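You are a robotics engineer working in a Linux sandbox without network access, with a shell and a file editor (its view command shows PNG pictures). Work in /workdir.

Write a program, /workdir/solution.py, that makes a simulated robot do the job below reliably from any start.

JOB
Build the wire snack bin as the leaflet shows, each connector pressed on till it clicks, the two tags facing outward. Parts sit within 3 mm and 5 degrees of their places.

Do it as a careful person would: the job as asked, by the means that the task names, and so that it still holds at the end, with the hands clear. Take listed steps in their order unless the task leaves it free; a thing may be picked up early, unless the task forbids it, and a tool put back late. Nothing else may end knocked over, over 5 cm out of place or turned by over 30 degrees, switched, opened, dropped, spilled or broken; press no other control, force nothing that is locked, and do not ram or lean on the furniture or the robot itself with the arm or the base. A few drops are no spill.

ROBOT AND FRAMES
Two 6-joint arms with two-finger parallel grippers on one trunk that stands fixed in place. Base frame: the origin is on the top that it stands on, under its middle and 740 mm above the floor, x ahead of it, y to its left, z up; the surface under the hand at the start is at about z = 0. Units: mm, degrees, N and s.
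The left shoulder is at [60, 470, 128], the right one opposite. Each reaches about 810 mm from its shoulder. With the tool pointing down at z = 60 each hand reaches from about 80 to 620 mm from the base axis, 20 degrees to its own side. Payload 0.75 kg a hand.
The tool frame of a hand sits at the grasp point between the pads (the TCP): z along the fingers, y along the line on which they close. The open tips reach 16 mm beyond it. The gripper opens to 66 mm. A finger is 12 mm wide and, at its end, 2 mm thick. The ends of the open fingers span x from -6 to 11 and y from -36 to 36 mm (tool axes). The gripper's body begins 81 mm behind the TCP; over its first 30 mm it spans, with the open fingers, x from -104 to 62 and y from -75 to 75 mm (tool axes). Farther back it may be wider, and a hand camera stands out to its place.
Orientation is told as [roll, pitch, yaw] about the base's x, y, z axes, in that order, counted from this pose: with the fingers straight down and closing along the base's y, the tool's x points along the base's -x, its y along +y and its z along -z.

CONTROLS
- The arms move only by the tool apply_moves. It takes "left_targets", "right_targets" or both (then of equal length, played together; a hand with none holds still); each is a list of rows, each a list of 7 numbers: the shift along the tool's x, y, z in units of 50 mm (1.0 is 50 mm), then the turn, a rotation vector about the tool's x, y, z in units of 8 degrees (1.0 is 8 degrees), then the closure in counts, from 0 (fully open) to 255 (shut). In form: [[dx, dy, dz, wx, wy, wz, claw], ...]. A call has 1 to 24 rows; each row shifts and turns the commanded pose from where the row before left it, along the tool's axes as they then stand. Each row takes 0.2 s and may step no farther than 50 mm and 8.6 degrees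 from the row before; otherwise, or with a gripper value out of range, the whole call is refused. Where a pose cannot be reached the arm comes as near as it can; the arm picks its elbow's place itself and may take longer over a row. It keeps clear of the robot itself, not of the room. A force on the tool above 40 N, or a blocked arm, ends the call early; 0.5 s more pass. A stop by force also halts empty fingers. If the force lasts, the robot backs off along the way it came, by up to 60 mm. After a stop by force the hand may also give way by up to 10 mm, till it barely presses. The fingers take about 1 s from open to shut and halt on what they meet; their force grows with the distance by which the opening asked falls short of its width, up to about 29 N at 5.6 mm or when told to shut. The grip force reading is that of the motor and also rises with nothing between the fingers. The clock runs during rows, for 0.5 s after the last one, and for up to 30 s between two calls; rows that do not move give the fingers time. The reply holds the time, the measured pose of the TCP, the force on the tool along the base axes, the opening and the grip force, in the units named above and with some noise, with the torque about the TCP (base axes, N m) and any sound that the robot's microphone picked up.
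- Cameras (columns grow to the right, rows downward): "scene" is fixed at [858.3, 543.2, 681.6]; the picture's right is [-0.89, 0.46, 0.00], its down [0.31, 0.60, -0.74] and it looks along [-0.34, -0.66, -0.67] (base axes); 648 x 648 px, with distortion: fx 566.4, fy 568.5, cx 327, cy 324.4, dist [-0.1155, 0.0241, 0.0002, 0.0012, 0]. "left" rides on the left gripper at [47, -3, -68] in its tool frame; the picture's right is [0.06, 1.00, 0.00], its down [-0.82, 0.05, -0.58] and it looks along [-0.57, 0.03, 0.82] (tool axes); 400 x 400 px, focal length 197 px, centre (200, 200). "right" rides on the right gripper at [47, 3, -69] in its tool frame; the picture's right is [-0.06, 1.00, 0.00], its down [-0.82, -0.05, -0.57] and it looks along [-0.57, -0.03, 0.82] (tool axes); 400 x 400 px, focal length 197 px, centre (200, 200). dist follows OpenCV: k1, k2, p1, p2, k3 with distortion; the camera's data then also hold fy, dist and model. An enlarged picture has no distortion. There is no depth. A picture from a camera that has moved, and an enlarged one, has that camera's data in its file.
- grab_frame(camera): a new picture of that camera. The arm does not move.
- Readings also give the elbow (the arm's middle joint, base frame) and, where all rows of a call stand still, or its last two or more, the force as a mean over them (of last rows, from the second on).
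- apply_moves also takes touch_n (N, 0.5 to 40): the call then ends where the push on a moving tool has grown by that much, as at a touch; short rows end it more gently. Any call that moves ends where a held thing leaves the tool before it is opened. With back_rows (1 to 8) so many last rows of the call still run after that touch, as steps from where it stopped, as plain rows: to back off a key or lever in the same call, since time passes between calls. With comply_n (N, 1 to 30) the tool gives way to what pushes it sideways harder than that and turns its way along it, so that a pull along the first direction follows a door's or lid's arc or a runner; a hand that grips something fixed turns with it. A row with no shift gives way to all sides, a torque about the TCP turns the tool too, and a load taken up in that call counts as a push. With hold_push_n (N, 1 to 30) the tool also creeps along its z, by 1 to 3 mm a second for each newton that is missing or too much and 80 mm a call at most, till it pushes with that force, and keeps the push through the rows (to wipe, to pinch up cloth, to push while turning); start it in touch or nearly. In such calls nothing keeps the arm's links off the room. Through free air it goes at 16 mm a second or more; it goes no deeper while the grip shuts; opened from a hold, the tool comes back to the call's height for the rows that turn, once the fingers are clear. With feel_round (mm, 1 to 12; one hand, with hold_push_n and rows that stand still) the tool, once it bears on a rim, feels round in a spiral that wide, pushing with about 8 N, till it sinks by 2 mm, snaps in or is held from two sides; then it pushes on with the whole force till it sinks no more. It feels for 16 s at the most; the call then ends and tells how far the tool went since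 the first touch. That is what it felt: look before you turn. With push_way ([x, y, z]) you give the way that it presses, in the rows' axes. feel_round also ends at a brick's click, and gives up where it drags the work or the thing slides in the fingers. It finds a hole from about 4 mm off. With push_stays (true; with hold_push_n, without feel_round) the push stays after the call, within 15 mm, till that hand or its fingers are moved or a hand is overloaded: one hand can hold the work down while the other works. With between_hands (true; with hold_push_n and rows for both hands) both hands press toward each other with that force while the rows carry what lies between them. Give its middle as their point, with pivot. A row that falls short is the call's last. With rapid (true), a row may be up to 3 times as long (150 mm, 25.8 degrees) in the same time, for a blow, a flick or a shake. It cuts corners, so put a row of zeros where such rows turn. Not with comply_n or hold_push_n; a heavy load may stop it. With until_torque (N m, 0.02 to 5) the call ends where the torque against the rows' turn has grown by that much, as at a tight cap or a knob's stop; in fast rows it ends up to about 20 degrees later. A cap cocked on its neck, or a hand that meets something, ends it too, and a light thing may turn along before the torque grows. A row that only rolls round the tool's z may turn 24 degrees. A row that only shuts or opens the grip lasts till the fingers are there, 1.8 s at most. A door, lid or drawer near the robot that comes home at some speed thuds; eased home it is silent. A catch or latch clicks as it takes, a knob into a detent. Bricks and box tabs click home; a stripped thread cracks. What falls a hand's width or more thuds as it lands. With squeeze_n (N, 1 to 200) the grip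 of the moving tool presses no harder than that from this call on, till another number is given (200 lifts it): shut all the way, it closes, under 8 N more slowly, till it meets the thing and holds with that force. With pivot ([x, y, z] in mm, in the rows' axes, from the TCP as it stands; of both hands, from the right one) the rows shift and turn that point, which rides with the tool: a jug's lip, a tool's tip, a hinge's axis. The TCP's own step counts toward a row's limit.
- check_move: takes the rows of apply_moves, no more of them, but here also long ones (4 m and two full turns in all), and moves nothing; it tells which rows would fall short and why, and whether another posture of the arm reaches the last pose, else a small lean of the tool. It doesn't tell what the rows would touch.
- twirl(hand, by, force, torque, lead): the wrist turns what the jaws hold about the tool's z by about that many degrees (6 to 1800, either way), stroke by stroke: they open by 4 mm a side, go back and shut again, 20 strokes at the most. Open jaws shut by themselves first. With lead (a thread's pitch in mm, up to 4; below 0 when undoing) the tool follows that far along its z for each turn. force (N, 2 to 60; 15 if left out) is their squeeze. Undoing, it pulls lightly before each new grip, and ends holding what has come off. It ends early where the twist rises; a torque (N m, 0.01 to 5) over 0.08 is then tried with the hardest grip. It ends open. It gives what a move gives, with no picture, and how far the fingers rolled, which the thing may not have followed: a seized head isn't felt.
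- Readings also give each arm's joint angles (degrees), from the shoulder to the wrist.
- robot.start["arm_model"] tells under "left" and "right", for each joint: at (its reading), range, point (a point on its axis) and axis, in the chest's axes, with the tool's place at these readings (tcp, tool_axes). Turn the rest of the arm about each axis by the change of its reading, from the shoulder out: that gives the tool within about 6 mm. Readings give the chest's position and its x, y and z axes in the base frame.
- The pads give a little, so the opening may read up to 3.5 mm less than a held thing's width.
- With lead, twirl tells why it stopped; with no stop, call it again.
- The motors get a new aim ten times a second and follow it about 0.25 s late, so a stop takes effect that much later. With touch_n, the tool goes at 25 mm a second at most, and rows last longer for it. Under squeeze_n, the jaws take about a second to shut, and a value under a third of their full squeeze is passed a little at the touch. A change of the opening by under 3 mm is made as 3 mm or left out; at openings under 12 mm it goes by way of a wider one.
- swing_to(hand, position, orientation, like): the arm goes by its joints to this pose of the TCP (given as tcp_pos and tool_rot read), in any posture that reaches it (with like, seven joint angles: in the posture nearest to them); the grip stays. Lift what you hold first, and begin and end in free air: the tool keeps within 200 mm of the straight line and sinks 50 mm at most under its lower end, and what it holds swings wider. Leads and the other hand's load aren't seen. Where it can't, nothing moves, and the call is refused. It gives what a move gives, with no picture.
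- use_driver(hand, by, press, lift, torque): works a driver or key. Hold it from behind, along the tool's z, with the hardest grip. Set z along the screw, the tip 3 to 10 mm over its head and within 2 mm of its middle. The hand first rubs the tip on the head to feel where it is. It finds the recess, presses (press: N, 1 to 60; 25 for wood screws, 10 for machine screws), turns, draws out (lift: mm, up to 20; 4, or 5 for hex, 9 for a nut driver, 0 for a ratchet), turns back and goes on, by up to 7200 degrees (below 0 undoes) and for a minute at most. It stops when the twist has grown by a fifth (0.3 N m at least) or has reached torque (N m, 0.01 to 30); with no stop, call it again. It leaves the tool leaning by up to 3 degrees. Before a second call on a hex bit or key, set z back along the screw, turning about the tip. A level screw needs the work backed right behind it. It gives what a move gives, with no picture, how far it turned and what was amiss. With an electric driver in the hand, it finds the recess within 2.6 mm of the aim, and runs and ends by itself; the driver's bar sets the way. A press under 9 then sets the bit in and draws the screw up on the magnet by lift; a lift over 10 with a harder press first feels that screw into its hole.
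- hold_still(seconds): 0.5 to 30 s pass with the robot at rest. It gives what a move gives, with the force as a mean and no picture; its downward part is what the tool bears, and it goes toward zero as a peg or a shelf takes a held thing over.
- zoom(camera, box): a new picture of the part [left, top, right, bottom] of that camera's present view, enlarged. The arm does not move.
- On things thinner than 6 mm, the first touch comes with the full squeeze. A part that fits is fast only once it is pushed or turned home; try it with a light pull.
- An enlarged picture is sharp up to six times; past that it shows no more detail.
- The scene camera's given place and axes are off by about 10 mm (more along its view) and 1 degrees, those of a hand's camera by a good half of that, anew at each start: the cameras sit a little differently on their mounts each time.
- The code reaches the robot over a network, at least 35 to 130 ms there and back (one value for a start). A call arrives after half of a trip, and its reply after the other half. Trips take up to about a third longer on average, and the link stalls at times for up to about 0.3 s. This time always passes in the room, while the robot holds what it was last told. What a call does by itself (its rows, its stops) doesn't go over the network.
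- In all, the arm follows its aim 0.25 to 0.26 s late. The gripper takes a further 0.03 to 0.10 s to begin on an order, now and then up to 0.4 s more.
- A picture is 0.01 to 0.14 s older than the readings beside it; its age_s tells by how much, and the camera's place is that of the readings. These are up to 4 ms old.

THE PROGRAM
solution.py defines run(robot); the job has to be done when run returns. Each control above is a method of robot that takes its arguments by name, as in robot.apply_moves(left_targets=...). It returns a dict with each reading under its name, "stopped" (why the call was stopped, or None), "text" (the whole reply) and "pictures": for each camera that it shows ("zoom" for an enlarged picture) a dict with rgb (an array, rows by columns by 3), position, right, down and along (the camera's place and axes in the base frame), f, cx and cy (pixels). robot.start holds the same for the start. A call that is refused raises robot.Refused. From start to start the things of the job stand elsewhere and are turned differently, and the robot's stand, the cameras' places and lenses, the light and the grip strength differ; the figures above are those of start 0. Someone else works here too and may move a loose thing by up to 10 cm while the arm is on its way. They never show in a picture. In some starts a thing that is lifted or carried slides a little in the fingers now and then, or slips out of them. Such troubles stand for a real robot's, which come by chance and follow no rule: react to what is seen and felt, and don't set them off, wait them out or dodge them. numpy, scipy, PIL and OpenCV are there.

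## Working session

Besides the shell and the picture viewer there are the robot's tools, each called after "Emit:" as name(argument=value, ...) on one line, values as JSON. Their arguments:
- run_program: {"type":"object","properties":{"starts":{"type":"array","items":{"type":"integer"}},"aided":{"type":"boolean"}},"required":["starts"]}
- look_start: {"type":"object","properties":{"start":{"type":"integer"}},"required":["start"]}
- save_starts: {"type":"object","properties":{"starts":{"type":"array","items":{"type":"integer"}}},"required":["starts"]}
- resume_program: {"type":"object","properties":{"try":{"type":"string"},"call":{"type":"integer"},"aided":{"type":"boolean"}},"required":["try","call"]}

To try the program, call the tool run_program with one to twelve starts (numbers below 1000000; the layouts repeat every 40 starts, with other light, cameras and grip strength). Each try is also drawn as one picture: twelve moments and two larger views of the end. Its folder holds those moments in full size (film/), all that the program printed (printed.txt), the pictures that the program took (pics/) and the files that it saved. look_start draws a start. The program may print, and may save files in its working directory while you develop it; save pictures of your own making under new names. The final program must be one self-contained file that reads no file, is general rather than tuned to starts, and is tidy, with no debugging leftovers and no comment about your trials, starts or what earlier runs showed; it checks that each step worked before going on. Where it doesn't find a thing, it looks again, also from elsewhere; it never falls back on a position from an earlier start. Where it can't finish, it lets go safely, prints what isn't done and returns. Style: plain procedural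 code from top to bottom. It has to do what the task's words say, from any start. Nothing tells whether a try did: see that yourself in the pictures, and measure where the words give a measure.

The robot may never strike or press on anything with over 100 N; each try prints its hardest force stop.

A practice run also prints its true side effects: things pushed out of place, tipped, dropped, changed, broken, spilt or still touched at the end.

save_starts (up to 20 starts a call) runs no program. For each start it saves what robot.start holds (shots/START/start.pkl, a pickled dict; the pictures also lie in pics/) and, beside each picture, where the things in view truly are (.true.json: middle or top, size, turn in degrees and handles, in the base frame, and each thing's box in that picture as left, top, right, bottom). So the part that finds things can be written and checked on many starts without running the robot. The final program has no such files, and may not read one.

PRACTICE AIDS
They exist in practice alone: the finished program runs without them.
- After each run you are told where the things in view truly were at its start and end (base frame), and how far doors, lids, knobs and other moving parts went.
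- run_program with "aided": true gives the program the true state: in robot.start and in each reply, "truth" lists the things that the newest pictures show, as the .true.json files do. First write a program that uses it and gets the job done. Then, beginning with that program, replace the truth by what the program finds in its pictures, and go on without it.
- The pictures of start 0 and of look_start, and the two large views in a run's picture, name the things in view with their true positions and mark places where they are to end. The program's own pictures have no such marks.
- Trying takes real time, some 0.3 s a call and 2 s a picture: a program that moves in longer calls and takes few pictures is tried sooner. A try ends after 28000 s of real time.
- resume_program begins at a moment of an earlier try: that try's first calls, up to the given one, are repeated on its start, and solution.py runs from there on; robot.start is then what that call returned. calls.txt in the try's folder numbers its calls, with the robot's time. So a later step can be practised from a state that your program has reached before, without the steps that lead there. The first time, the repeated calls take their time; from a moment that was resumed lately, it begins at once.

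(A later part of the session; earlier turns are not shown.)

```bash
cd /workdir && cat src/i_act.py
```

```text
# ------------------------------------------------------------------ looking closely

HELD = {"grid": (5, 1.5, 5, 2.5, 5, 2.5), "connector": (2, 2, 2, 0.7, 0.7, 1.2), "tag": (4, 4, 4, 5, 5, 5)}
AT_REST = {"grid": (5, 5, 5, 3, 3, 3), "connector": (6, 6, 3, 3, 3, 3), "tag": (5, 5, 5, 4, 4, 4)}
SPAN = {"grid": 100, "connector": 55, "tag": 60}  # how much of the surroundings a close look takes in
ENOUGH = {"grid": 0.7, "connector": 0.5, "tag": 0.4}  # the share of a part's marks that has to fit
FACES = {  # points, with their normals, that tell the most about a part's pose
    "grid": np.array([(x, 0, z, 0, y, 0) for x in (-56, 0, 56) for z in (-56, 0, 56) for y in (-1, 1)]),
    "connector": np.array([(*(19 * out + z * EZ), *out) for out in about(2, (0, 90, 180, 270))[..., 0] for z in (-5, 3)]),
    "tag": np.array([(x, 6 * y, z, 0, y, 0) for x in (-20, 20) for z in (-18, 18) for y in (-1, 1)]
                    + [(23 * x, 0, 15, x, 0, 0) for x in (-1, 1)] + [(x, 0, 22, 0, 0, 1) for x in (-20, 20)])}


def views_of(room, arm, middle, half):
    """Pictures of a spot: from this hand, the scene camera and the other hand, as far as they face it."""
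    return [look(room, camera, middle, half) for camera in (arm.side, "scene", other_arm(room, arm).side)
            if unit(carry(inverse(eye_of(room, camera)), middle))[2] > 0.72]


def fits(thing, shown, share):
    return shown >= 15 and share >= ENOUGH.get(thing.kind, 0.6)


def confirm(thing, shown, share):
    log("  seen", thing.kind, shown, share, brief(thing.pose), true_of(thing))
    if not fits(thing, shown, share):
        raise Setback(f"the {thing.kind} is not where it should be")


def go_and_see(room, thing):
    """Takes the nearest empty hand to where its camera sees the most of the thing's faces."""
    middle, holder = thing.pose[:3, 3], holder_of(room, thing)
    arm = min(room.arms.values(), key=lambda arm: (arm.held is not None, length(middle - SHOULDER[arm.side])))
    if holder is None:
        park(room, other_arm(room, arm))
    near = 85 + SPAN[thing.kind] + 70 * (holder is not None)
    options = viewpoints(room, arm, middle, near, near + 130, 2000)
    if len(options):
        points, normals = carry(thing.pose, FACES[thing.kind][:, :3]), FACES[thing.kind][:, 3:] @ thing.pose[:3, :3].T
        solids, balls = solids_of(others(room, thing), opaque_only=True), robot_balls(other_arm(room, arm))
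        seen = np.array([np.clip((unit(eye - points) * normals).sum(axis=1), 0, 0.75) @ in_sight(eye, points, solids, balls)
                         for eye in carry(forward(arm.side, options), arm.mount[:3, 3])])
        cost = np.abs(options - arm.q).max(axis=1) / 100 - 8 * seen / max(seen.max(), 1)
        log("  vantage", len(options), seen.max(), seen[np.argmin(cost)])
        travel(room, arm, options[np.argmin(cost + room.chance.uniform(0, room.unrest, len(cost)))], FULL_OPENING)
    return arm


def inspect(room, thing):
    """A close look tells how a loose part lies."""
    arm = go_and_see(room, thing)
    views = [look(room, camera, thing.pose[:3, 3], SPAN[thing.kind] * (1.3 if thing.kind == "grid" else 1))
             for camera in (arm.side, "scene")]
    if thing.kind == "connector":
        found = fits(thing, *fit_connector(room, views, thing, (6, 6, 6, 6, 6)))
    elif thing.kind == "grid":
        known = thing.pose
        found = any(place_grid(room, pair, thing, [known] + grid_guesses(room, pair[0], thing, project(pair[0], known[:3, 3])[0]))
                    for pair in (views[::-1], views))
    else:
        found = any(place_tag(room, views, thing, pixel) > 0.85 - room.unrest / 25 for pixel in patches(views[0], thing.word)[:1])
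    log("  inspected", thing.kind, found, brief(thing.pose), true_of(thing))
    if not found:
        forget(room, thing)
        raise Setback(f"the {thing.kind} is not where it should be")


def ways_to_slide(arm):
    """How a held part may have moved: between the pads, and a grid also round a wire that they pinch."""
    pads = arm.tool @ shift(z=PAD)
    x, z, swung = every(np.arange(-12, 13, 2), np.arange(-12, 13, 2), np.arange(-40, 41, 2.5))
    ways = [pose(about(1, swung), np.c_[x, 0 * x, z])]
    for wire in arm.grip[:3, :3].T[::2] if arm.held.kind == "grid" else ():
        ways.append(pose(Rotation.from_rotvec(np.outer(np.arange(-25, 25, 0.5), wire), degrees=True).as_matrix()))
    return [pads @ way @ inverse(pads) for way in ways]


def gauge(room, arm, views, also=()):
    """Measures how the part lies in the fingers, and where the things in `also` stand. If it is not as it was,
    the ways in which it may have slid are tried; a grid may be a whole cell off, a tag another way round."""
    thing, enough = arm.held, ENOUGH[arm.held.kind]
    for each in also:
        confirm(each, *locate(room, views, each))
    for view in views:
        view.doubt = view.doubt * (1 if also or view.camera == views[0].camera else 3)
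    posed = [thing, *also, *views]
    first, trials = [each.pose for each in posed], []

    def adopt(poses):
        for each, T in zip(posed, poses):
            move_thing(room, each, T)

    def attempt(T, handicap, aligned=False):
        adopt([T] + first[1:])
        if aligned:
            align(room, views, thing)
        for reaches in ((5, 2.5, 1.2), (2, 1.2)):
            shown, share = fit(room, views, [thing, *also], [HELD[thing.kind]] + [RESTING] * len(also), reaches)[0]
        likeness = 150 * tag_scores(room, views, thing, thing.pose[None])[0] if thing.kind == "tag" else 0
        trials.append((shown * (share - enough) + likeness - handicap, shown, share, [each.pose for each in posed]))
        trials.sort(key=lambda trial: -trial[0])

    def in_doubt():
        return trials[0][2] < enough + 0.2

    attempt(first[0], 0)
    if in_doubt() and not also:
        attempt(first[0], 3, aligned=True)
    if in_doubt():
        adopt(first)
        for slides in 2 * ways_to_slide(arm):
            thing.pose = best_pose(room, views, thing, slides @ thing.pose)
        attempt(thing.pose, 6, aligned=not also)
    for T in trials[0][3][0] @ CELLS[1:] if in_doubt() and thing.kind == "grid" else ():
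        attempt(T, 14, aligned=not also)
    for T in trials[0][3][0] @ SQUARE_TURNS[1:] if thing.kind == "tag" else ():
        attempt(T, 12, aligned=not also)
    _, shown, share, poses = trials[0]
    adopt(poses)
    log("  trials", len(trials), [t[:3] for t in trials[:3]], "grip change", step_of(inverse(arm.grip) @ inverse(arm.tool) @ thing.pose) / TO_RADIANS, [step_of(inverse(v.taken_at) @ v.pose)[:3] for v in views])
    confirm(thing, shown, share)
    arm.grip = inverse(arm.tool) @ thing.pose
    if apart(first[0], thing.pose)[1] > 15:
        raise Setback(f"the {thing.kind} has turned in the fingers")


# ------------------------------------------------------------------ handling the parts

EMPTY = 0.3  # below this opening there is nothing between the fingers
LET_GO_WITHIN = {"grid": (2.3, 2.3, 3, 2.5), "connector": (2.3, 2.3, 9, 8), "tag": (1.8, 3.5, 9, 8)}  # x, y, z, angle


def pinch(room, thing, hold):
    """The last stretch to a grasp, along the fingers; then they shut."""
    arm, T = hold.arm, thing.pose @ hold.tool
    way = T[:3, 2]
    glide(room, arm, T @ shift(z=-24))
    settle(room, arm, T @ shift(z=-16), way, across=1.2, along=4)
    if ease_to(room, arm, T @ shift(z=-hold.sink / 2), way, step=6) > 3:
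        raise Setback(f"the {arm.side} hand meets something")
    settle(room, arm, T @ shift(z=-hold.sink / 2), way, across=1.0, along=1.5, tries=4)
    if hold.sink:
        ease_to(room, arm, T @ shift(z=hold.sink), way, step=2.5, limit=4)
        relax(room, arm)
    set_fingers(room, arm, 0)
    log("  shut", arm.width, "for", hold.width, miss(arm, T, ORIGIN))
    if arm.width < EMPTY or abs(arm.width - hold.width) > 2.5:
        raise Setback(f"the fingers do not have the {thing.kind} as they should")


def take_hold(room, thing, hold):
    pinch(room, thing, hold)
    x, _, z = (inverse(hold.arm.tool) @ thing.pose @ hold.tool)[:3, 3]
    hold.arm.held, hold.arm.grip = thing, shift(x, 0, z) @ inverse(hold.tool)
    thing.base = thing.seat = None


def let_go(room, arm, opening):
    relax(room, arm)
    arm.held = None
    set_fingers(room, arm, opening)
    glide(room, arm, arm.tool @ shift(z=-18))
    glide(room, arm, arm.tool @ shift(z=18 - BACK_OFF))


def pick_up(room, thing, step):
    arm = step.arm
    park(room, other_arm(room, arm))
    travel(room, arm, joints_for(arm.side, thing.pose @ step.tool @ shift(z=-BACK_OFF)), step.opening)
    views = views_of(room, arm, thing.pose[:3, 3], SPAN[thing.kind])
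    if thing.base is room.rack:
        confirm(room.rack, *locate(room, views, room.rack))
        confirm(thing, *fit(room, views, [thing, room.rack], [IN_RACK, RESTING], (2, 1.2))[0])
    else:
        confirm(thing, *locate(room, views, thing, AT_REST[thing.kind]))
    take_hold(room, thing, step)
    if ease_to(room, arm, shift(z=LIFT) @ arm.tool, EZ, step=12, near=3, limit=14) > 8:
        raise Setback(f"the {thing.kind} does not come free")


def hand_over(room, thing, step):
    giver = holder_of(room, thing)
    taker = other_arm(room, giver)
    park(room, taker)
    travel(room, giver, joints_for(giver.side, step.place @ inverse(giver.grip)))
    views = views_of(room, go_and_see(room, thing), thing.pose[:3, 3], SPAN[thing.kind])
    gauge(room, giver, views)
    travel(room, taker, joints_for(taker.side, thing.pose @ step.next.tool @ shift(z=-BACK_OFF)), step.next.opening)
    gauge(room, giver, views_of(room, taker, thing.pose[:3, 3], SPAN[thing.kind]) + views[:1])
    take_hold(room, thing, step.next)
    let_go(room, giver, step.opening)
    park(room, giver)


def put_down(room, thing, step):
    arm, T = step.arm, step.place @ inverse(step.arm.grip)
    park(room, other_arm(room, arm))
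    travel(room, arm, joints_for(arm.side, shift(z=LIFT) @ T))
    gauge(room, arm, views_of(room, arm, thing.pose[:3, 3], SPAN[thing.kind]))
    T = step.place @ inverse(arm.grip)
    glide(room, arm, shift(z=12) @ T)
    ease_to(room, arm, shift(z=-0.5) @ T, -EZ, step=4, limit=4)
    let_go(room, arm, step.opening)


def roomy_approach(room, arm, T):
    """Joint angles a little above T, to the side that has the most room."""
    ways = np.vstack([about(2, np.arange(0, 360, 30)) @ (34, 0, 22), 40 * EZ])
    q = joints_for(arm.side, pose(p=np.array([0.3, 0.65, 1])[:, None, None] * ways) @ T, joints_for(arm.side, T))
    cost = posture_cost(q).max(axis=0)
    fair = np.isfinite(cost)
    if not fair.any():
        raise Setback(f"the {arm.side} arm cannot reach that far")
    cost[fair] -= np.minimum(clearance(room, arm, q[:, fair], bulk(arm)), 24).sum(axis=0) / 6
    return q[-1, np.argmin(cost)]


def off_seat(room, thing, seat):
    """Shift (the floor's axes) and angle between a part and its seat."""
    _, wide = apart(room.floor.pose @ seat.place @ thing.shape.alike, thing.pose)
    return carry(inverse(room.floor.pose), thing.pose[:3, 3]) - seat.place[:3, 3], wide.min()


def fit_in(room, thing, step):
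    """Lowers the part onto its seat. A tag comes from outside and leans its long leg on the wire, which leads it."""
    arm, floor, drop, is_tag = step.arm, room.floor, DROP[thing.kind], thing.kind == "tag"
    place = inverse(floor.pose) @ shift(z=-drop) @ step.place

    def tool_at(height, inward=0.0):
        return floor.pose @ shift(0, inward * is_tag, height) @ place @ inverse(arm.grip)

    def check():
        middle = thing.pose[:3, 3] - 25 * EZ * (thing.kind == "grid")
        gauge(room, arm, views_of(room, arm, middle, SPAN[thing.kind] + 15), [floor])
        return carry(inverse(arm.tool), thing.pose[:3, 3] - 56 * EZ * (thing.kind == "grid"))

    def lower(lean):
        """Where a connector's slots miss the wires, it is twisted to and fro."""
        grip = arm.grip
        for twist in (0, 3, -3, -6, 6) if thing.kind == "connector" else (0, 0):
            arm.grip = grip @ spin(2, twist)
            left = ease_to(room, arm, tool_at(drop - 1, lean), -EZ, lowest, step=2.5, limit=6)
            log("  twist", twist, left)
            if left > 0.7:
                relax(room, arm)
            if left < 3:
                return
        arm.grip = grip

    park(room, other_arm(room, arm))
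    travel(room, arm, roomy_approach(room, arm, tool_at(HOVER, -6)))
    watcher = go_and_see(room, thing)
    lowest = check()
    for lean in (1.5, 3.0, 4.0):
        glide(room, arm, tool_at(HOVER + 2, -6))
        settle(room, arm, tool_at(HOVER, -6), -EZ, lowest, across=1.0)
        lowest = check()
        settle(room, arm, tool_at(HOVER - 2, lean), -EZ, lowest)
        lower(lean)
        lowest = check()
        off, angle = off_seat(room, thing, step.seat)
        if is_tag and off[2] < 9 and abs(off[0]) > 1:
            settle(room, arm, tool_at(drop - 1), -EZ, lowest, tries=4)
            lowest = check()
            off, angle = off_seat(room, thing, step.seat)
        log("  lowered", off, angle)
        if (np.abs(off) < LET_GO_WITHIN[thing.kind][:3]).all() and angle < LET_GO_WITHIN[thing.kind][3]:
            let_go(room, arm, step.opening)
            thing.pose, thing.base, thing.seat = floor.pose @ place, floor, step.seat
            check_seated(room, [thing], arm, SPAN[thing.kind] + 15)
            return park(room, watcher)
        ease_to(room, arm, shift(z=HOVER - off[2]) @ arm.tool, EZ, step=8, near=2)
    raise Setback(f"the {thing.kind} does not go onto its seat")


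def misplaced(room, parts, arm, half):
    """Those of the parts that pictures from where the arms stand do not show on their seats."""
    views = views_of(room, arm, np.mean([part.pose[:3, 3] for part in parts], axis=0), half)
    confirm(room.floor, *locate(room, views, room.floor))
    wrong = []
    for part in parts:
        part.pose = room.floor.pose @ part.seat.place
        shown, share = fit(room, views, [part, room.floor], [(2, 2, 3, 2, 2, 2), RESTING], (4, 2, 1.2))[0]
        off, angle = off_seat(room, part, part.seat)
        high, aside = (8.0, 2.8) if part.kind == "connector" else (0.0, 3.8 if part.kind == "grid" else 2.8)
        log("  seated", part.kind, shown, share, off, angle, true_of(part))
        if not fits(part, shown, share) or length(off[:2]) > aside or off[2] > 2.8 + high or angle > 4.5 + high:
            wrong.append(part)
    return wrong


def check_seated(room, parts, arm, half):
    """A part that does not seem to sit right gets two more looks from close by, and then counts as loose."""
    for part in misplaced(room, parts, arm, half) if parts else ():
        if all(misplaced(room, [part], go_and_see(room, part), SPAN[part.kind] + 15) for _ in range(2)):
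            part.base = part.seat = None
            raise Setback(f"a {part.kind} does not sit right")


def straighten(room, grid):
    """A grid may lean in its slots so far that no connector goes over it; a pinch sets it upright."""
    grasps, seat = SimpleNamespace(**vars(grasps_for(room, "grid"))), grid.seat
    grasps.cost = np.where(grasps.sink > 0, np.inf, grasps.cost)
    _, arm, number = best_hold(room, grasps, [room.floor.pose @ seat.place], 0, [grid])
    if arm is not None:
        hold = hold_of(grasps, arm, number)
        log("STEP straighten", arm.side, brief(hold.tool))
        park(room, other_arm(room, arm))
        travel(room, arm, joints_for(arm.side, room.floor.pose @ seat.place @ hold.tool @ shift(z=-BACK_OFF)), hold.opening)
        confirm(room.floor, *locate(room, views_of(room, arm, grid.pose[:3, 3], SPAN["grid"] + 15), room.floor))
        grid.pose = room.floor.pose @ seat.place
        pinch(room, grid, hold)
        let_go(room, arm, hold.opening)
        check_seated(room, [grid], arm, SPAN["grid"] + 15)


def press_home(room, connector):
    """Presses on a connector, over the grids that carry it, harder and harder till it clicks."""
    options, place = grasps_for(room, "press"), connector.seat.place
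    spot = shift(*(-5.5 * np.sign(place[:2, 3])), 10) @ place
    _, arm, number = best_hold(room, options, [room.floor.pose @ spot], LIFT)
    if arm is None:
        raise Setback("no hand reaches the connector's top")
    tool = spot @ shift(z=-PRESS_GAP) @ options.pose[number]
    tip = carry(inverse(tool), spot[:3, 3])
    park(room, other_arm(room, arm))
    travel(room, arm, joints_for(arm.side, shift(z=LIFT) @ room.floor.pose @ tool))
    if misplaced(room, [connector], arm, SPAN["connector"] + 15):
        raise Setback("the connector does not sit right")
    T, clicks = room.floor.pose @ tool, room.clicks
    glide(room, arm, shift(z=14) @ T)
    settle(room, arm, shift(z=10) @ T, -EZ, tip, across=1.0)
    ease_to(room, arm, shift(z=-4) @ T, -EZ, tip, step=3, limit=4)
    try:
        for force in (10, 14, 17, 20, 23, 26, 29, 31, 33, 35, 36):
            if room.clicks == clicks and length(miss(arm, T, tip)[:2]) < 8:
                push(room, arm, T, -force * EZ)
                log("  push", force, arm.force, miss(arm, T, tip))
    finally:
        connector.clicked = room.clicks > clicks
    relax(room, arm)
    glide(room, arm, shift(z=LIFT) @ arm.tool)
    if not connector.clicked:
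        raise Setback("the connector does not click")


def bring(room, thing, seat):
    """Takes a part to its seat, hold by hold."""
    actions = {"pick": pick_up, "hand over": hand_over, "put down": put_down, "fit": fit_in}
    for _ in range(9):
        if holder_of(room, thing) is None and thing.base is None:
            inspect(room, thing)
        step = plan(room, thing, seat)
        log("STEP", step.action, thing.kind, step.arm.side)
        try:
            actions[step.action](room, thing, step)
        except Setback:
            room.failed.append((thing.kind, step.node))
            raise
        if thing.seat is seat:
            return
    raise Setback(f"the {thing.kind} does not get to its seat")


def slide_floor(room, goal):
    """Takes the floor by a foot and slides it to the goal."""
    floor, grasps, start = room.floor, grasps_for(room, "connector"), room.floor.pose
    feet = [shift(x, y, 12) for x, y in FEET]
    options = [best_hold(room, grasps, [start @ foot, goal @ foot], 10) for foot in feet]
    best = np.argmin([option[0] + abs(x) / 200 for option, (x, _) in zip(options, FEET)])
    _, arm, number = options[best]
    if arm is None:
        raise Setback("no hand reaches a foot of the floor")
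    hold = hold_of(grasps, arm, number)
    hold.tool = feet[best] @ hold.tool
    log("STEP slide", arm.side, FEET[best], brief(start @ hold.tool))
    park(room, other_arm(room, arm))
    travel(room, arm, joints_for(arm.side, start @ hold.tool @ shift(z=-BACK_OFF)), hold.opening)
    confirm(floor, *locate(room, views_of(room, arm, carry(start, feet[best][:3, 3] / 2), 150), floor))
    pinch(room, floor, hold)
    grasped = arm.tool
    for share in (0.25, 0.5, 0.75, 1):
        glide(room, arm, blend(start, goal, share) @ inverse(start) @ grasped)
    move_thing(room, floor, pose(goal[:3, :3], goal[:3, 3] + (floor.pose - start)[:3, 3]))
    let_go(room, arm, hold.opening)
    park(room, arm)
```

```bash
cd /workdir && cat src/h_plan.py
```

```text
# ------------------------------------------------------------------ choosing grasps
# A part gets to its seat by a chain of holds (an arm and a grasp). From one hold to the next it is
# handed over in the air or put down on the table.

LIFT, HOVER, BACK_OFF, PRESS_GAP = 34.0, 22.0, 45.0, 8.0
PAD = 6.5  # from the TCP to the middle of the pads
DROP = {"grid": 0.0, "connector": 6.0, "tag": 3.0}  # how far above its seat a part is let go


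def grasp(R, point, depth, opening, width, cost=0.0, sink=0.0):
    """Both ways round of the pinch that has the tool's point (0, 0, depth) at `point` of the part.
    The hand goes `sink` deeper if nothing holds it up."""
    return [(pose(R @ about(2, flip), point) @ shift(z=-depth), opening, width, cost, sink) for flip in (0, 180)]


def grid_grasps():
    """In the grid's plane the fingers reach past the frame and pinch a thin wire.
    Square to it they pinch the frame, with one fingertip in a cell."""
    ways = []
    for edge in about(1, (0, 90, 180, 270)):
        for x, tilt in itertools.product((-33.6, -11.2, 11.2, 33.6), range(-60, 61, 15)):
            ways += grasp(edge @ about(1, tilt) @ TOOL_DOWN, edge @ (x, 0, 43), PAD, 22, 1.8,
                          abs(x) / 120 + (tilt / 90) ** 2)
        for x, tilt, face in itertools.product((-22.4, 0, 22.4), (-34, -17, 0, 17, 34), (-90, 90)):
            ways += grasp(edge @ about(0, face) @ about(1, tilt) @ TOOL_DOWN, edge @ (x, 0, 56), 15.2 + abs(tilt) / 9,
                          20, 3.0, 1.2 + abs(x) / 120 + (tilt / 50) ** 2, 5 + abs(tilt) / 17)
    return ways


def connector_grasps():
    """Across the body between its slots: from above, and from the side or from below if it has fallen over."""
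    return [way for corner in (45, 135, 225, 315) for aside in (-12, 0, 12)
            for tilt in (0, 15, 28, 40, 50, 58, 90, 125, 145, 165, 180)
            for way in grasp(about(2, corner + aside) @ about(1, -tilt) @ TOOL_DOWN, (0, 0, 3 * np.sign(90 - tilt)), 10,
                             48, 34.8, abs(aside) / 40 + min(tilt / 60, 1) ** 4)[:1 + (35 < tilt < 150)]]


def tag_grasps():
    """Across the bar's thickness; across the width, at the bar or in the middle; across the length."""
    ways = [way for x in (-12, 0, 12) for tilt in range(-75, 76, 15)
            for way in grasp(about(1, tilt) @ TOOL_DOWN, (x, 0, 15.5), 10, 24, 10, abs(x) / 60 + (tilt / 110) ** 2)]
    for lean in range(-30, 136, 15):
        R = about(0, lean) @ about(2, 90) @ TOOL_DOWN
        y = 3.5 - 6 * abs(R[2, 2]) if lean > 20 else 0
        ways += grasp(R, (0, y, 10.5 + 6 * abs(R[1, 2])), 16, 56, 43, 0.4)
        ways += grasp(R, (0, y, 0), 16, 56, 43, 0.3) if lean > 40 else []
    for swing in range(-45, 46, 15):
        ways += grasp(about(2, swing) @ about(0, -90), (0, 3.5 - 6 * abs(math.sin(math.radians(swing))), 0), 16, 54, 41, 0.5)
    return ways


def presses():
    """The shut fingers with their lowest corner a little above a point."""
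    ways = []
    for heading, tilt, flip in itertools.product(range(0, 360, 10), range(6, 61, 6), (0, 180)):
        corner = shift(6 if flip == 0 else -6, 0, 16)
        ways.append((tool_pose(PRESS_GAP * EZ, heading, tilt) @ spin(2, flip) @ inverse(corner), 0, 0, (tilt / 50) ** 2, 0))
    return ways


def airy_costs(room, side, tools):
    """How hard it is for an arm to hold its tool at these poses, high above the table, and to back off from there."""
    q = joints_for(side, np.stack([tools, tools @ shift(z=-BACK_OFF)]))
    cost = posture_cost(q).max(axis=0) + np.where((tools[..., 2, 2] < 0.1) & (SIGN[side] * tools[..., 1, 2] > 0), 0, np.inf)
    fair = np.isfinite(cost)
    links = arm_balls(side, q[:, fair], PALM[-4:])
    cost[fair] += crowding(gaps(solids_of(things_of(room, "leaflet")), links).min(axis=(0, 2)) / 4)
    return cost


def meeting_costs(room, grasps):
    """For each grasp of the left hand and each of the right: the cost of handing over, and where to meet."""
    y, yaw, lean, roll = every((-60, 0, 60), (70, 90, 110, 250, 270, 290), (-25, 0, 25), range(0, 360, 30))
    meetings = pose(about(2, yaw) @ about(0, lean) @ about(1, roll), np.c_[np.full(len(y), 440), y, np.full(len(y), 290)])
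    left, right = (airy_costs(room, side, meetings[:, None] @ grasps.pose) for side in SIDES)
    best = np.array([np.argmin(column[:, None] + right, axis=0) for column in left.T])
    cost = left[best, np.arange(len(best))[:, None]] + right[best, np.arange(len(best))]
    fingers = moved_balls(grasps.pose, grasps.hand[:, :-len(PALM):2])
    palms = [moved_balls(grasps.pose @ shift(z=-back), grasps.hand[:, -len(PALM):]) for back in np.linspace(0, BACK_OFF, 3)]
    standing, passing = np.hstack([fingers, palms[0]]), np.hstack([fingers, *palms])
    crowded = np.zeros_like(cost)
    for own, row, fair in zip(passing, crowded, np.isfinite(cost) | np.isfinite(cost.T)):
        row[fair] = crowding(gap_between(standing[fair], own).min(axis=1, initial=99) / 5)
    return cost + np.maximum(crowded, crowded.T), meetings[best]


def grasps_for(room, kind):
    """The grasps of a kind of part, or the presses; the palms are made bigger to keep their distance."""
    if kind not in room.grasps:
        listed = {"grid": grid_grasps, "connector": connector_grasps, "tag": tag_grasps, "press": presses}[kind]()
        poses, openings, widths, costs, sinks = map(np.array, zip(*listed))
        hands = np.array([hand_balls(opening) for opening in openings])
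        hands[:, -len(PALM):, 3] += 12 if kind == "press" else 5
        grasps = SimpleNamespace(pose=poses, opening=openings, width=widths, cost=costs, sink=sinks, hand=hands)
        if kind != "press":
            far_away = shift(1000, 0, 1000)
            palms = moved_balls(far_away @ poses, hands[:, -len(PALM):])
            grasps.cost[gaps(solids_of([new_thing(kind, far_away)]), palms).min(axis=1) < 0] = np.inf
            grasps.swap, grasps.meeting = meeting_costs(room, grasps)
        room.grasps[kind] = grasps
    return room.grasps[kind]


def crowding(gap):
    """The cost of working with so small a gap."""
    return np.where(gap > 0.8, 2 * np.maximum(1 - gap / 7, 0) ** 2, np.inf)


def ways_at(tools, rise):
    """The tool's poses at a part, lifted from there and backed off from there."""
    return np.stack([tools, shift(z=rise) @ tools, tools @ shift(z=-BACK_OFF)])


def reach_costs(side, tools, rise):
    q = joints_for(side, ways_at(tools, rise))
    cost = posture_cost(q)
    return np.where(np.abs(q - q[0]).max(axis=(0, -1)) < 45, 0.7 * cost[0] + 0.3 * cost.max(axis=0), np.inf)


def best_hold(room, grasps, places, rise, leave_out=(), limit=np.inf):
    """The cheapest of the grasps that serves at all these places: its cost, the arm and its number."""
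    tools, best = np.array(places)[:, None] @ grasps.pose, (limit, None, None)
    for arm in room.arms.values():
        cost = reach_costs(arm.side, tools, rise).max(axis=0) + grasps.cost
        cost += room.chance.uniform(0, room.unrest, len(cost))
        for some in np.array_split(np.argsort(cost), len(cost) // 12):
            some = some[cost[some] < best[0]]
            if len(some):
                q = joints_for(arm.side, ways_at(tools[:, some], rise))
                total = cost[some] + crowding(clearance(room, arm, q, grasps.hand[some], leave_out, False).min(axis=(0, 1)))
                if total.min() < best[0]:
                    best = (total.min(), arm, some[np.argmin(total)])
    return best


def rests_for(room, thing):
    """Where a connector or a tag may wait for another grasp: on a free part of the table, a connector also on a
    free seat. Gives pairs of a pose and the seat, if it is one."""
    if thing.kind == "grid":
        return []
    step, turns, lying = (30, (0, 30, 60), shift(z=10)) if thing.kind == "connector" else \
        (45, range(0, 360, 30), shift(z=5.5) @ spin(0, -90))
    x, y = every(range(290, 590, step), range(-240, 480, step))
    around = solids_of(others(room, thing))
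    free = np.all([gaps(around, np.c_[x, y, 0 * x + z, 0 * x], table=False) > 42 for z in (8, 70)], axis=0)
    rests = [(shift(*spot) @ spin(2, turned) @ lying, None) for spot in np.c_[x, y][free] for turned in turns]
    return rests + [(shift(z=DROP[thing.kind]) @ room.floor.pose @ seat.place, seat) for seat in room.seats
                    if seat.kind == thing.kind == "connector" and part_on(room, seat) is None]


def cheapest_chain(cost, swap, sources, sinks):
    """The nodes of the cheapest chain, and its cost. The first nodes are the holds, the others the places."""
    count = len(swap)
    places, holds = np.nonzero(np.isfinite(cost))
    left, right = np.nonzero(np.isfinite(swap))
    graph = coo_matrix((np.r_[cost[places, holds] + 0.8, swap[left, right] + 1.5],
                        (np.r_[places + 2 * count, left], np.r_[holds, right + count])), shape=(len(cost) + 2 * count,) * 2)
    totals, before, _ = dijkstra(graph.tocsr(), False, sources, return_predecessors=True, min_only=True)
    nodes = [sinks[np.argmin(totals[sinks])]]
    while before[nodes[0]] >= 0:
        nodes.insert(0, before[nodes[0]])
    return nodes, totals[nodes[-1]]


def clear_chain(room, thing, grasps, places, rises, sources, sinks):
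    """The cheapest chain whose holds have room at their places. Room is worked out only where a chain leads."""
    count, tools = len(grasps.pose), places[:, None] @ grasps.pose
    cost = np.array([np.hstack([reach_costs(side, row, rise) + grasps.cost for side in SIDES])
                     for row, rise in zip(tools, rises)])
    failures = 0.7 * np.bincount([node for kind, node in room.failed if kind == thing.kind], minlength=2 * count)
    cost += room.chance.uniform(0, room.unrest / 2, cost.shape) + failures
    swap, checked = grasps.swap + failures[:count, None] + failures[count:], set()
    while True:
        nodes, total = cheapest_chain(cost, swap, sources, 2 * count + sinks)
        visits = {(max(pair) - 2 * count, min(pair) // count) for pair in zip(nodes, nodes[1:]) if max(pair) >= 2 * count}
        if visits <= checked:
            return nodes, total
        for place, hand in visits - checked:
            row = cost[place, hand * count:(hand + 1) * count]
            fair = np.isfinite(row)
            q = joints_for(SIDES[hand], ways_at(tools[place, fair], rises[place]))
            row[fair] += crowding(clearance(room, room.arms[SIDES[hand]], q, grasps.hand[fair], [thing], False).min(axis=0))
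        checked |= visits


def hold_of(grasps, arm, number):
    return SimpleNamespace(arm=arm, tool=grasps.pose[number], opening=grasps.opening[number],
                           width=grasps.width[number], sink=grasps.sink[number])


def plan(room, thing, seat):
    """The next step on the cheapest way of bringing the thing to its seat."""
    grasps, holder = SimpleNamespace(**vars(grasps_for(room, thing.kind))), holder_of(room, thing)
    arms, count, drop = list(room.arms.values()), len(grasps.pose), DROP[thing.kind]
    goals = [(T, seat) for T in shift(z=drop) @ room.floor.pose @ seat.place @ thing.shape.alike]
    source = 2 * count + len(goals)
    if holder:
        nearest = np.argmin(sum(apart(grasps.pose, inverse(holder.grip))) + grasps.cost)
        grasps.pose = grasps.pose.copy()
        grasps.pose[nearest] = inverse(holder.grip)
        source = nearest + count * arms.index(holder)
    stops = goals + [(first_free(room, thing, np.outer(np.arange(0, 16, 0.5), EZ)), None)] * (holder is None)
    for with_rests in (False, True):
        stops += rests_for(room, thing) if with_rests else []
        rises = [HOVER - drop] * len(goals) + [LIFT] * (len(stops) - len(goals))
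        nodes, total = clear_chain(room, thing, grasps, np.array([T for T, _ in stops]), rises, [source], np.arange(len(goals)))
        if total < (3.0 if holder else 4.5):
            break
    log("plan", thing.kind, "cost", total, "of", len(stops), [(SIDES[n // count], int(n % count), brief(grasps.pose[n % count])) if n < 2 * count else brief(stops[n - 2 * count][0]) for n in nodes])
    if not np.isfinite(total):
        raise Setback(f"no grasp brings the {thing.kind} to its place")
    step, *later = [hold_of(grasps, arms[node // count], node % count) for node in nodes if node < 2 * count]
    step.node = nodes[holder is None]
    if holder is None:
        step.action = "pick"
    elif nodes[1] < 2 * count:
        step.action, step.next, step.node = "hand over", later[0], nodes[1]
        step.place = grasps.meeting[min(nodes[:2]), max(nodes[:2]) - count]
    else:
        step.place, step.seat = stops[nodes[1] - 2 * count]
        step.action = "fit" if step.seat else "put down"
    return step


def beside_bin(room):
    return [thing for thing in others(room, room.floor) if thing.seat is None]


def building_cost(room, T, limit):
    """How hard the seats are to reach with the floor at T; it stops counting at the limit."""
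    parts = [new_thing(seat.kind, T @ seat.place) for seat in SEATS]
    around, total = beside_bin(room) + [new_thing("floor", T)], 0.0
    for number in sorted(range(len(parts)), key=lambda number: -abs(parts[number].pose[0, 3] - 470)):
        trial, part = SimpleNamespace(**{**vars(room), "things": around + parts[:number]}), parts[number]
        cost, arm, _ = best_hold(trial, grasps_for(room, part.kind), [shift(z=DROP[part.kind]) @ part.pose],
                                 HOVER - DROP[part.kind], limit=math.sqrt(limit - total))
        if arm is None:
            return np.inf
        total += cost ** 2
    return total


def place_for_floor(room):
    """Where the floor is to stand for the work, and which way its front is to be."""
    start = room.floor.pose
    x, y, turned = every(range(-90, 61, 15), range(-60, 61, 20), range(-60, 61, 12))
    goals = pose(about(2, turned) @ start[:3, :3], start[:3, 3] + np.c_[x, y, 0 * x])
    far = np.hypot(x, y)
    effort = 3 * (far + np.abs(turned) > 0) + far / 20 + np.abs(turned) / 12 + 15 * ((far > 45) | (np.abs(turned) > 25))
    solids, feet = solids_of(beside_bin(room)), room.floor.shape.balls
    flips = spin(2, (0,) if any(thing.seat for thing in room.things) else (0, 180))
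    least_gap = min(gaps(solids, moved_balls(start, feet), table=False).min() - 1, 12)
    best = (200.0, None, None)
    for number in np.argsort(effort):
        way = np.array([blend(start, goals[number], share) for share in (0.25, 0.5, 0.75, 1)])
        if effort[number] < best[0] and gaps(solids, moved_balls(way, feet), table=False).min() > least_gap:
            for flip in flips:
                cost = effort[number] + building_cost(room, goals[number] @ flip, best[0] - effort[number])
                if cost < best[0]:
                    best = (cost, goals[number], flip)
    if best[1] is None:
        raise Setback("there is no place at which the hands reach all of the bin")
    log("floor place", best[0], step_of(inverse(start) @ best[1]) / TO_RADIANS, brief(best[1] @ best[2]))
    return best[1:]
```

```bash
cd /workdir && cat src/d_see.py
```

```text
# ------------------------------------------------------------------ pictures

WORK_MIDDLE, WORK_HALF = np.array([480.0, 30.0, 0.0]), np.array([260.0, 540.0])  # the table within reach
TURNS = 12  # directions in which lines are looked for
DARK = math.log(55 + 12)  # a wire does not show against anything darker
RESTING = (15, 15, 0.6, 0.2, 0.2, 8)  # doubt (mm, degrees) about the pose of a thing that stands on the table
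IN_RACK, LOOSE = (2, 2, 1, 2, 1, 1), (8, 8, 8, 6, 6, 6)


def eye_of(room, camera):
    return room.scene_pose if camera == "scene" else room.arms[camera].tool @ room.arms[camera].mount


def new_view(room, camera, picture):
    """A picture with its camera's true pose, and the robot as it stood in it."""
    rgb = cv2.GaussianBlur(picture["rgb"].astype(np.float32), (0, 0), 0.7)
    T = eye_of(room, camera)
    robot = np.vstack([robot_balls(arm) for arm in room.arms.values()])
    robot = robot[length(robot[:, :3] - T[:3, 3]) > robot[:, 3] + 8]
    view = SimpleNamespace(camera=camera, rgb=rgb, logs=np.log(rgb + 12), gray=np.log(rgb.mean(axis=2) + 12),
                           taken_at=T, pose=T, doubt=np.array([1, 1, 1, 0.1, 0.1, 0.1]) * (2 if camera == "scene" else 1), f=picture["f"],
                           centre=np.array([picture["cx"], picture["cy"]]) - 0.5, size=len(rgb), robot=robot, maps={})
    if camera not in room.white:
        room.white[camera] = table_colour(view)
    view.white = room.white[camera]
    return view


def look(room, camera, middle, half):
    """An enlarged picture of what lies within `half` mm of a point."""
    lens = room.lenses[camera]
    local = carry(inverse(eye_of(room, camera)), middle)
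    slope = local[:2] / max(local[2], 1)
    size, bend = len(lens["rgb"]), 1 + lens.get("dist", [0])[0] * min(slope @ slope, 1)
    reach = round(np.clip(lens["f"] * half * (1 + slope @ slope) / length(local), size / 12 + 0.5, size / 2 - 1))
    x, y = np.clip([lens["cx"], lens["cy"]] + lens["f"] * slope * bend, reach, size - reach).round().astype(int).tolist()
    reply = room.robot.zoom(camera=camera, box=[x - reach, y - reach, x + reach, y + reach])
    return new_view(room, camera, reply["pictures"]["zoom"])


def table_colour(view):
    """The colour in which this camera shows the white table."""
    pixels = np.stack(np.meshgrid(*[np.linspace(2, view.size - 3, 50)] * 2), axis=-1)
    on_table = (np.abs(spot_at(view, pixels, 0) - WORK_MIDDLE)[..., :2] < 0.8 * WORK_HALF).all(axis=-1)
    colours = sample(view.rgb, pixels)[on_table | (on_table.sum() < 50)]
    return np.median(colours[colours.min(axis=1) >= np.percentile(colours.min(axis=1), 55)], axis=0)


def project(view, points):
    """Pixels of base-frame points, and how many pixels a mm spans there."""
    local = carry(inverse(view.pose), points)
    scale = view.f / np.maximum(local[..., 2], 1.0)
    return view.centre + local[..., :2] * scale[..., None], scale


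def sample(image, pixels):
    return cv2.remap(image, pixels.astype(np.float32), None, cv2.INTER_LINEAR, borderMode=cv2.BORDER_REPLICATE)


def depths(solids, eye, rays, shrink=0.0):
    """How far along each ray from the eye each solid begins; infinite where the ray misses it."""
    poses, halves, is_round = solids
    halves = halves[:, None] - shrink
    start, ray = carry(inverse(poses), eye)[:, None], rays @ poses[:, :3, :3] + 1e-9
    near, far = (-np.sign(ray) * halves - start) / ray, (np.sign(ray) * halves - start) / ray
    start, ray = start[is_round, :, :2], ray[is_round, :, :2]
    a, b = (ray ** 2).sum(-1), (ray * start).sum(-1)
    root = np.sqrt(np.maximum(b * b - a * ((start ** 2).sum(-1) - halves[is_round, :, 0] ** 2), 0))
    near[is_round, :, :2], far[is_round, :, :2] = ((-b - root) / a)[..., None], ((-b + root) / a)[..., None]
    near = np.maximum(np.maximum(near[..., 0], near[..., 1]), np.maximum(near[..., 2], 0))
    return np.where(near + 1e-3 < np.minimum(np.minimum(far[..., 0], far[..., 1]), far[..., 2]), near, np.inf)


def free_sight(eye, rays, solids, balls):
    """How far the eye sees along each ray before a solid or a ball is in the way."""
    to_ball = balls[:, :3] - eye
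    ahead = to_ball @ rays.T
    grazed = (ahead > 0) & ((to_ball ** 2).sum(-1)[:, None] - ahead ** 2 < (balls[:, 3:] + 1.5) ** 2)
    return np.minimum(depths(solids, eye, rays, 0.6).min(axis=0), np.where(grazed, ahead, np.inf).min(axis=0))


def in_sight(eye, points, solids, balls):
    return free_sight(eye, unit(points - eye), solids, balls) > length(points - eye) - 1.5


def rays_through(view, pixels):
    local = np.concatenate([(pixels - view.centre) / view.f, np.ones(pixels.shape[:-1] + (1,))], axis=-1)
    return unit(local) @ view.pose[:3, :3].T


def spot_at(view, pixels, height):
    """Where the rays through the pixels come down to that height."""
    rays = rays_through(view, pixels)
    return view.pose[:3, 3] + rays * ((height - view.pose[2, 3]) / np.minimum(rays[..., 2], -1e-3))[..., None]


def facing(eye, marks):
    """Which marks face the eye; marks of an outline count only where they are one."""
    toward = unit(eye[..., None, :] - marks[:, AT])
    a, b = (marks[:, FACE_A] * toward).sum(-1), (marks[:, FACE_B] * toward).sum(-1)
    flat = (marks[:, FACE_A] == marks[:, FACE_B]).all(axis=1)
    edge = np.where(marks[:, OUTLINE] > 0, a * b < 0, np.maximum(a, b) > np.where(flat, 0.3, 0.05))
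    return (edge | (marks[:, RADIUS] > 0)) & (np.abs((marks[:, ALONG] * toward).sum(-1)) < 0.95)


def visible(view, marks, solids):
    pixels, _ = project(view, marks[:, AT])
    eye = view.pose[:3, 3]
    shown = facing(eye, marks) & (pixels > 4).all(axis=1) & (pixels < view.size - 5).all(axis=1)
    shown &= (marks[:, AT] - eye) @ view.pose[:3, 2] > 25
    if shown.any():
        shown[shown] = in_sight(eye, marks[shown, AT], solids, view.robot)
    return shown


def wire_picture(view, wires):
    """For each pixel that a wire covers, how many pixels a mm spans on the nearest one."""
    stops = wires[:, None, :3] + np.linspace(0, 1, 6)[:, None] * (wires[:, None, 3:6] - wires[:, None, :3])
    pieces = np.stack([stops[:, :-1], stops[:, 1:]], axis=2).reshape(-1, 2, 3)
    ends, scale = project(view, pieces)
    aside = unit(ends[:, 1] - ends[:, 0])[:, None, ::-1] * [1, -1] * (np.repeat(wires[:, 6], 5)[:, None] * scale)[..., None]
    corners = np.concatenate([ends + aside, (ends - aside)[:, ::-1]], axis=1)
    shown = (scale.max(axis=1) < view.f / 20) & (corners.max(axis=1) > 0).all(axis=1) & (corners.min(axis=1) < view.size).all(axis=1)
    picture = np.zeros((view.size, view.size), np.float32)
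    for piece in sorted(np.flatnonzero(shown), key=lambda piece: scale[piece, 0]):
        cv2.fillConvexPoly(picture, (16 * corners[piece]).astype(np.int32), float(scale[piece].mean()), shift=4)
    return picture


def lines_at(view, marks):
    """The marks in a picture: pixels, pixels for a mm, directions along, directions across (outward at an edge)."""
    pixels, scale = project(view, marks[:, AT])
    along = unit(project(view, marks[:, AT] + marks[:, ALONG])[0] - pixels)
    across = along[:, ::-1] * [1, -1]
    outward = project(view, marks[:, AT] + marks[:, FACE_A] + marks[:, FACE_B])[0] - pixels
    return pixels, scale, along, across * np.where((across * outward).sum(1) < 0, -1, 1)[:, None]


def open_sides(view, marks, wires, reach):
    """On which sides a mark could show: no other wire is in front of it or within the reach of the search, and
    beside a wire it is light enough. An edge minds only the wires in front."""
    pixels, scale, _, across = lines_at(view, marks)
    away = (marks[:, RADIUS] * scale + 1.6)[:, None] + np.outer(0.6 * reach * scale, np.linspace(0, 1, 5))
    spots = np.round(pixels[:, None] + np.multiply.outer([-1, 1], away[..., None] * across[:, None])).reshape(-1, 5, 2)
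    covered, light = (sample(image, spots).reshape(2, -1, 5).max(axis=2) for image in (wires, view.gray))
    in_front = sample(wires, np.round(pixels[None]))[0] * (view.f / scale - 14) < view.f
    return np.where(marks[:, RADIUS] > 0, (covered == 0) & (light > DARK) & in_front, (covered <= 0.97 * scale).all(axis=0))


def tint(view, word):
    """How much each pixel has the colour of that tag, in light or shade; above 0.5 it is the tag's."""
    if word not in view.maps:
        red, green, blue = np.moveaxis(np.log(view.rgb / view.white + 0.03), 2, 0)
        if word == "sweet":
            strength = np.minimum(red - green, 0.8 * (red - green) + 1.3 * (blue - green)) - 0.2
        else:
            strength = green - blue - 1.3 * np.abs(red - green) - 0.24
        view.maps[word] = np.clip(0.5 + strength / 0.24, 0, 1).astype(np.float32)
    return view.maps[word]


def measure(view, marks, sides, reach, word):
    """Looks across each mark for its wire or edge. Gives the pixels found, the directions across and which count."""
    pixels, scale, along, across = lines_at(view, marks)
    shares = np.linspace(-1, 1, 25)
    span = np.maximum(reach * scale, 1.5)[:, None]
    gap = np.maximum(np.maximum(0.2 * scale, 0.8)[:, None], span / 12)

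    def rise(image, offset):
        line = pixels[:, None] + across[:, None] * (span * shares + offset)[..., None]
        beside, step = (along * np.maximum(0.6 * scale, 1)[:, None])[:, None], (across * gap)[:, None]
        return sum(sample(image, line + k * beside + step) - sample(image, line + k * beside - step)
                   for k in (-1, 0, 1)) / 3

    if word:
        strength = np.maximum(-rise(tint(view, word), 0), 0) / 3
    else:
        half = np.maximum(marks[:, RADIUS] * scale, 1.0)[:, None]
        flanks = np.maximum([-rise(view.gray, -half), rise(view.gray, half)], 0)
        dark = np.sqrt(np.where(sides[..., None], flanks, flanks[::-1]).prod(axis=0))
        strength = np.where(marks[:, RADIUS, None] > 0, dark, length(rise(view.logs, 0)) / 1.7)
    best = np.argmax(np.sqrt(strength) * np.exp(-0.4 * shares ** 2), axis=1)
    rows, peak = np.arange(len(best)), np.clip(best, 1, len(shares) - 2)
    for _ in range(3):
        peak = np.clip(peak + np.argmax([strength[rows, peak + k] for k in (-1, 0, 1)], axis=0) - 1, 1, len(shares) - 2)
    before, top, after = (strength[rows, peak + k] for k in (-1, 0, 1))
    fraction = np.clip(0.5 * (before - after) / np.minimum(before - 2 * top + after, -1e-9), -1, 1)
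    found = pixels + across * span * (shares[peak] + fraction / 12)[:, None]
    return found, across, (top > 0.045) & (top >= before) & (top >= after)


def marks_of(room, thing, apart_from=()):
    """The marks of a thing and of the grids fitted to it, in its own frame."""
    parts = [part for part in others(room, *apart_from) if part.base is thing and part.kind == "grid"]
    return np.vstack([thing.shape.marks] + [moved_marks(inverse(thing.pose) @ part.pose, part.shape.marks)
                                            for part in parts])


def observe(room, views, things, marks, reach):
    """What each view shows of each thing's marks."""
    scene = others(room, *things) + list(things)
    solids = solids_of(scene, opaque_only=True)
    wires = np.vstack([moved_wires(thing.pose, thing.shape.wires) for thing in scene])
    sightings = []
    for v, view in enumerate(views):
        covered = wire_picture(view, wires)
        for t, thing in enumerate(things):
            placed = moved_marks(thing.pose, marks[t])
            shown = np.flatnonzero(visible(view, placed, solids))
            sides = open_sides(view, placed[shown], covered, reach) if len(shown) else np.zeros((2, 0), bool)
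            shown, sides = shown[sides.any(axis=0)], sides[:, sides.any(axis=0)]
            if len(shown):
                found, across, counts = measure(view, placed[shown], sides, reach, thing.word)
                sightings.append(SimpleNamespace(view=v, thing=t, points=marks[t][shown, AT], found=found,
                                                 across=across, counts=counts))
    return sightings


def fit(room, views, things, doubts, reaches=(4, 2, 1)):
    """Moves the things, and the cameras as far as their poses are in doubt, till the marks lie on what the
    views show. The first camera counts the most. Gives for each thing how many marks show and which share fits."""
    marks = [marks_of(room, thing, things) for thing in things]
    doubts = [*doubts, 0.2 * views[0].doubt] + [view.doubt for view in views[1:]]
    stiffness = ((np.array(doubts) * TO_RADIANS) ** -2).ravel()
    first_poses = [thing.pose for thing in things]
    steps = np.array([np.zeros(6)] * len(things) + [step_of(inverse(view.taken_at) @ view.pose) for view in views])
    for reach in reaches:
        sightings = observe(room, views, things, marks, reach)
        for _ in range(4):
            H, b = np.diag(stiffness), -stiffness * steps.ravel()
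            for seen in sightings:
                view, M = views[seen.view], inverse(views[seen.view].pose) @ things[seen.thing].pose
                local = carry(M, seen.points)
                scale = view.f / local[:, 2]
                error = ((seen.found - view.centre - local[:, :2] * scale[:, None]) * seen.across).sum(1)
                pull = np.c_[seen.across, -(seen.across * local[:, :2]).sum(1) / local[:, 2]] * scale[:, None]
                own = pull @ M[:3, :3]
                J = np.c_[own, np.cross(seen.points, own), -pull, -np.cross(local, pull)]
                weight = seen.counts / (1 + (error / np.maximum(0.45 * reach * scale, 0.6)) ** 2) ** 2
                weight /= np.maximum(0.4, 0.3 * scale) ** 2
                at = np.r_[6 * seen.thing + np.arange(6), 6 * (len(things) + seen.view) + np.arange(6)]
                H[np.ix_(at, at)] += J.T @ (J * weight[:, None])
                b[at] += J.T @ (weight * error)
                seen.fits = seen.counts & (np.abs(error) < np.maximum(0.55 * scale, 0.7))
            steps += np.linalg.solve(H, b).reshape(-1, 6)
            for t, thing in sorted(enumerate(things), key=lambda pair: pair[1].base is not None):
                move_thing(room, thing, first_poses[t] @ nudge(steps[t]))
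            for view, step in zip(views, steps[len(things):]):
                view.pose = view.taken_at @ nudge(step)
    fits = [np.concatenate([[]] + [seen.fits for seen in sightings if seen.thing == t]) for t in range(len(things))]
    return [(len(each), each.sum() / max(len(each), 1)) for each in fits]


# ------------------------------------------------------------------ searching a picture


def line_maps(view, wires, scale):
    """For each direction, how strongly a dark wire (or else an edge) runs through or near each pixel."""
    key = (wires, round(2 * math.log2(scale)))
    if key not in view.maps:
        blur = max((1.2 if wires else 0.7) * scale, 0.6)
        image = cv2.GaussianBlur(view.gray if wires else view.logs, (0, 0), blur)
        orders = ((2, 0), (1, 1), (0, 2)) if wires else ((1, 0), (0, 1))
        slopes = [cv2.Sobel(image, cv2.CV_32F, *order) for order in orders]
        power = []
        for angle in np.arange(TURNS) * math.pi / TURNS:
            x, y = -math.sin(angle), math.cos(angle)
            if wires:
                power.append((x * x * slopes[0] + 2 * x * y * slopes[1] + y * y * slopes[2]) * (blur ** 2 + 1) / 0.5)
            else:
                power.append(np.sqrt(cv2.transform((x * slopes[0] + y * slopes[1]) ** 2, np.ones((1, 3))))
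                             * math.hypot(blur, 1) / 1.6)
        maps = []
        for k in range(TURNS):
            lines = np.clip(power[k] - np.abs(power[k - TURNS // 2]), 0, 1)
            lines = cv2.GaussianBlur(lines, (0, 0), max(scale, 0.7))
            maps.append((lines - 0.7 * cv2.blur(lines, (int(20 * scale) | 1,) * 2)).astype(np.float16))
        view.maps[key] = np.pad(np.array(maps)[:, 1:-1, 1:-1], ((0, 0), (1, 1), (1, 1)))
    return view.maps[key]


def map_cells(view, points, directions):
    """Direction, row and column under which the maps list lines through the points."""
    pixels, _ = project(view, points)
    ways = np.round(bearing(project(view, points + directions)[0] - pixels) * TURNS / 180).astype(int) % TURNS
    columns, rows = np.moveaxis(np.clip(np.round(pixels), 0, view.size - 1).astype(int), -1, 0)
    return ways, rows, columns


def line_strength(view, maps, points, directions):
    return maps[map_cells(view, points, directions)].astype(np.float32)


def best_pose(room, views, thing, poses):
    """The one among nearby poses at which the thing's marks meet the most lines."""
    solids, marks = solids_of(others(room, thing), opaque_only=True), thing.shape.marks
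    total = np.zeros(len(poses))
    for view in views:
        eye = view.pose[:3, 3]
        shown = facing(carry(inverse(poses), eye), marks) & in_sight(eye, carry(thing.pose, marks[:, AT]), solids, view.robot)
        maps = line_maps(view, thing.kind == "grid", project(view, thing.pose[:3, 3])[1])
        directions = marks[:, ALONG] @ np.swapaxes(poses[:, :3, :3], 1, 2)
        total += (line_strength(view, maps, carry(poses, marks[:, AT]), directions) * shown).sum(axis=1)
    return poses[np.argmax(total)]


def align(room, views, thing, reach=9.0):
    """Slides each picture till the thing's marks meet the most lines."""
    marks = moved_marks(thing.pose, marks_of(room, thing))
    x, y = every(*[np.arange(-reach, reach + 0.1, 0.75)] * 2)
    for view in views:
        shown = marks[visible(view, marks, solids_of(room.things, opaque_only=True))]
        slides, total = np.c_[x, y] @ view.pose[:3, :2].T, np.zeros(len(x))
        for wires in set(shown[:, RADIUS] > 0):
            some = shown[(shown[:, RADIUS] > 0) == wires]
            maps = line_maps(view, wires, np.median(project(view, some[:, AT])[1]))
            total += line_strength(view, maps, some[:, AT] - slides[:, None], some[:, ALONG]).sum(axis=1)
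        view.pose = pose(p=slides[np.argmax((total + 1) * (1 - 0.012 * np.hypot(x, y)))]) @ view.pose


def locate(room, views, thing, doubt=RESTING):
    """Finds a thing that is a few millimetres from where it is thought to be, in the first camera's frame."""
    align(room, views, thing)
    return fit(room, views, [thing], [doubt], (3, 2, 1.2))[0]


def sweep(view, marks, stances, middle, half, step, count, mask=None):
    """Slides the marks, in each of the given stances, over a part of the table; gives the best poses.
    With a mask, only poses count whose middle shows within it."""
    cells = np.ceil(np.array(half) / step).astype(int)
    pad = math.ceil(length(marks[:, AT]).max() / step) + 1
    x, y = (middle[i] + step * np.arange(-cells[i] - pad, cells[i] + pad + 1) for i in range(2))
    table = np.stack([*np.meshgrid(x, y, indexing="ij"), np.zeros((len(x), len(y)))], axis=-1)
    scale = project(view, np.array([middle[0], middle[1], 0]))[1]
    layers, scores, spots = {}, [], table[pad:-pad, pad:-pad]
    for stance in stances:
        placed = moved_marks(stance, marks)
        placed = placed[facing(view.pose[:3, 3] - [middle[0], middle[1], 0], placed)]
        heights = np.round(placed[:, 2] / step).astype(int)
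        ways = np.round(placed[:, ALONG] * np.where(placed[:, ALONG] @ [1, 0.01, 3] < 0, -4, 4)[:, None]).astype(int)
        total = np.zeros(2 * cells + 1, np.float32)
        for (i, k), height, way, radius in zip(np.round(placed[:, :2] / step).astype(int) + pad, heights, ways,
                                               placed[:, RADIUS]):
            key = (bool(radius > 0), height, *way)
            if key not in layers:
                layers[key] = line_strength(view, line_maps(view, key[0], scale), table + height * step * EZ, way / 4)
            total += layers[key][i:i + total.shape[0], k:k + total.shape[1]]
        if mask is not None:
            total *= sample(mask, project(view, spots + stance[:3, 3])[0])
        scores.append(total / max(len(placed), 1))
    scores, found = np.array(scores), []
    for _ in range(count):
        stance, i, k = np.unravel_index(np.argmax(scores), scores.shape)
        found.append(shift(*spots[i, k]) @ stances[stance])
        scores[:, length(spots - spots[i, k]) < 8 * step] = -1
    return found
```

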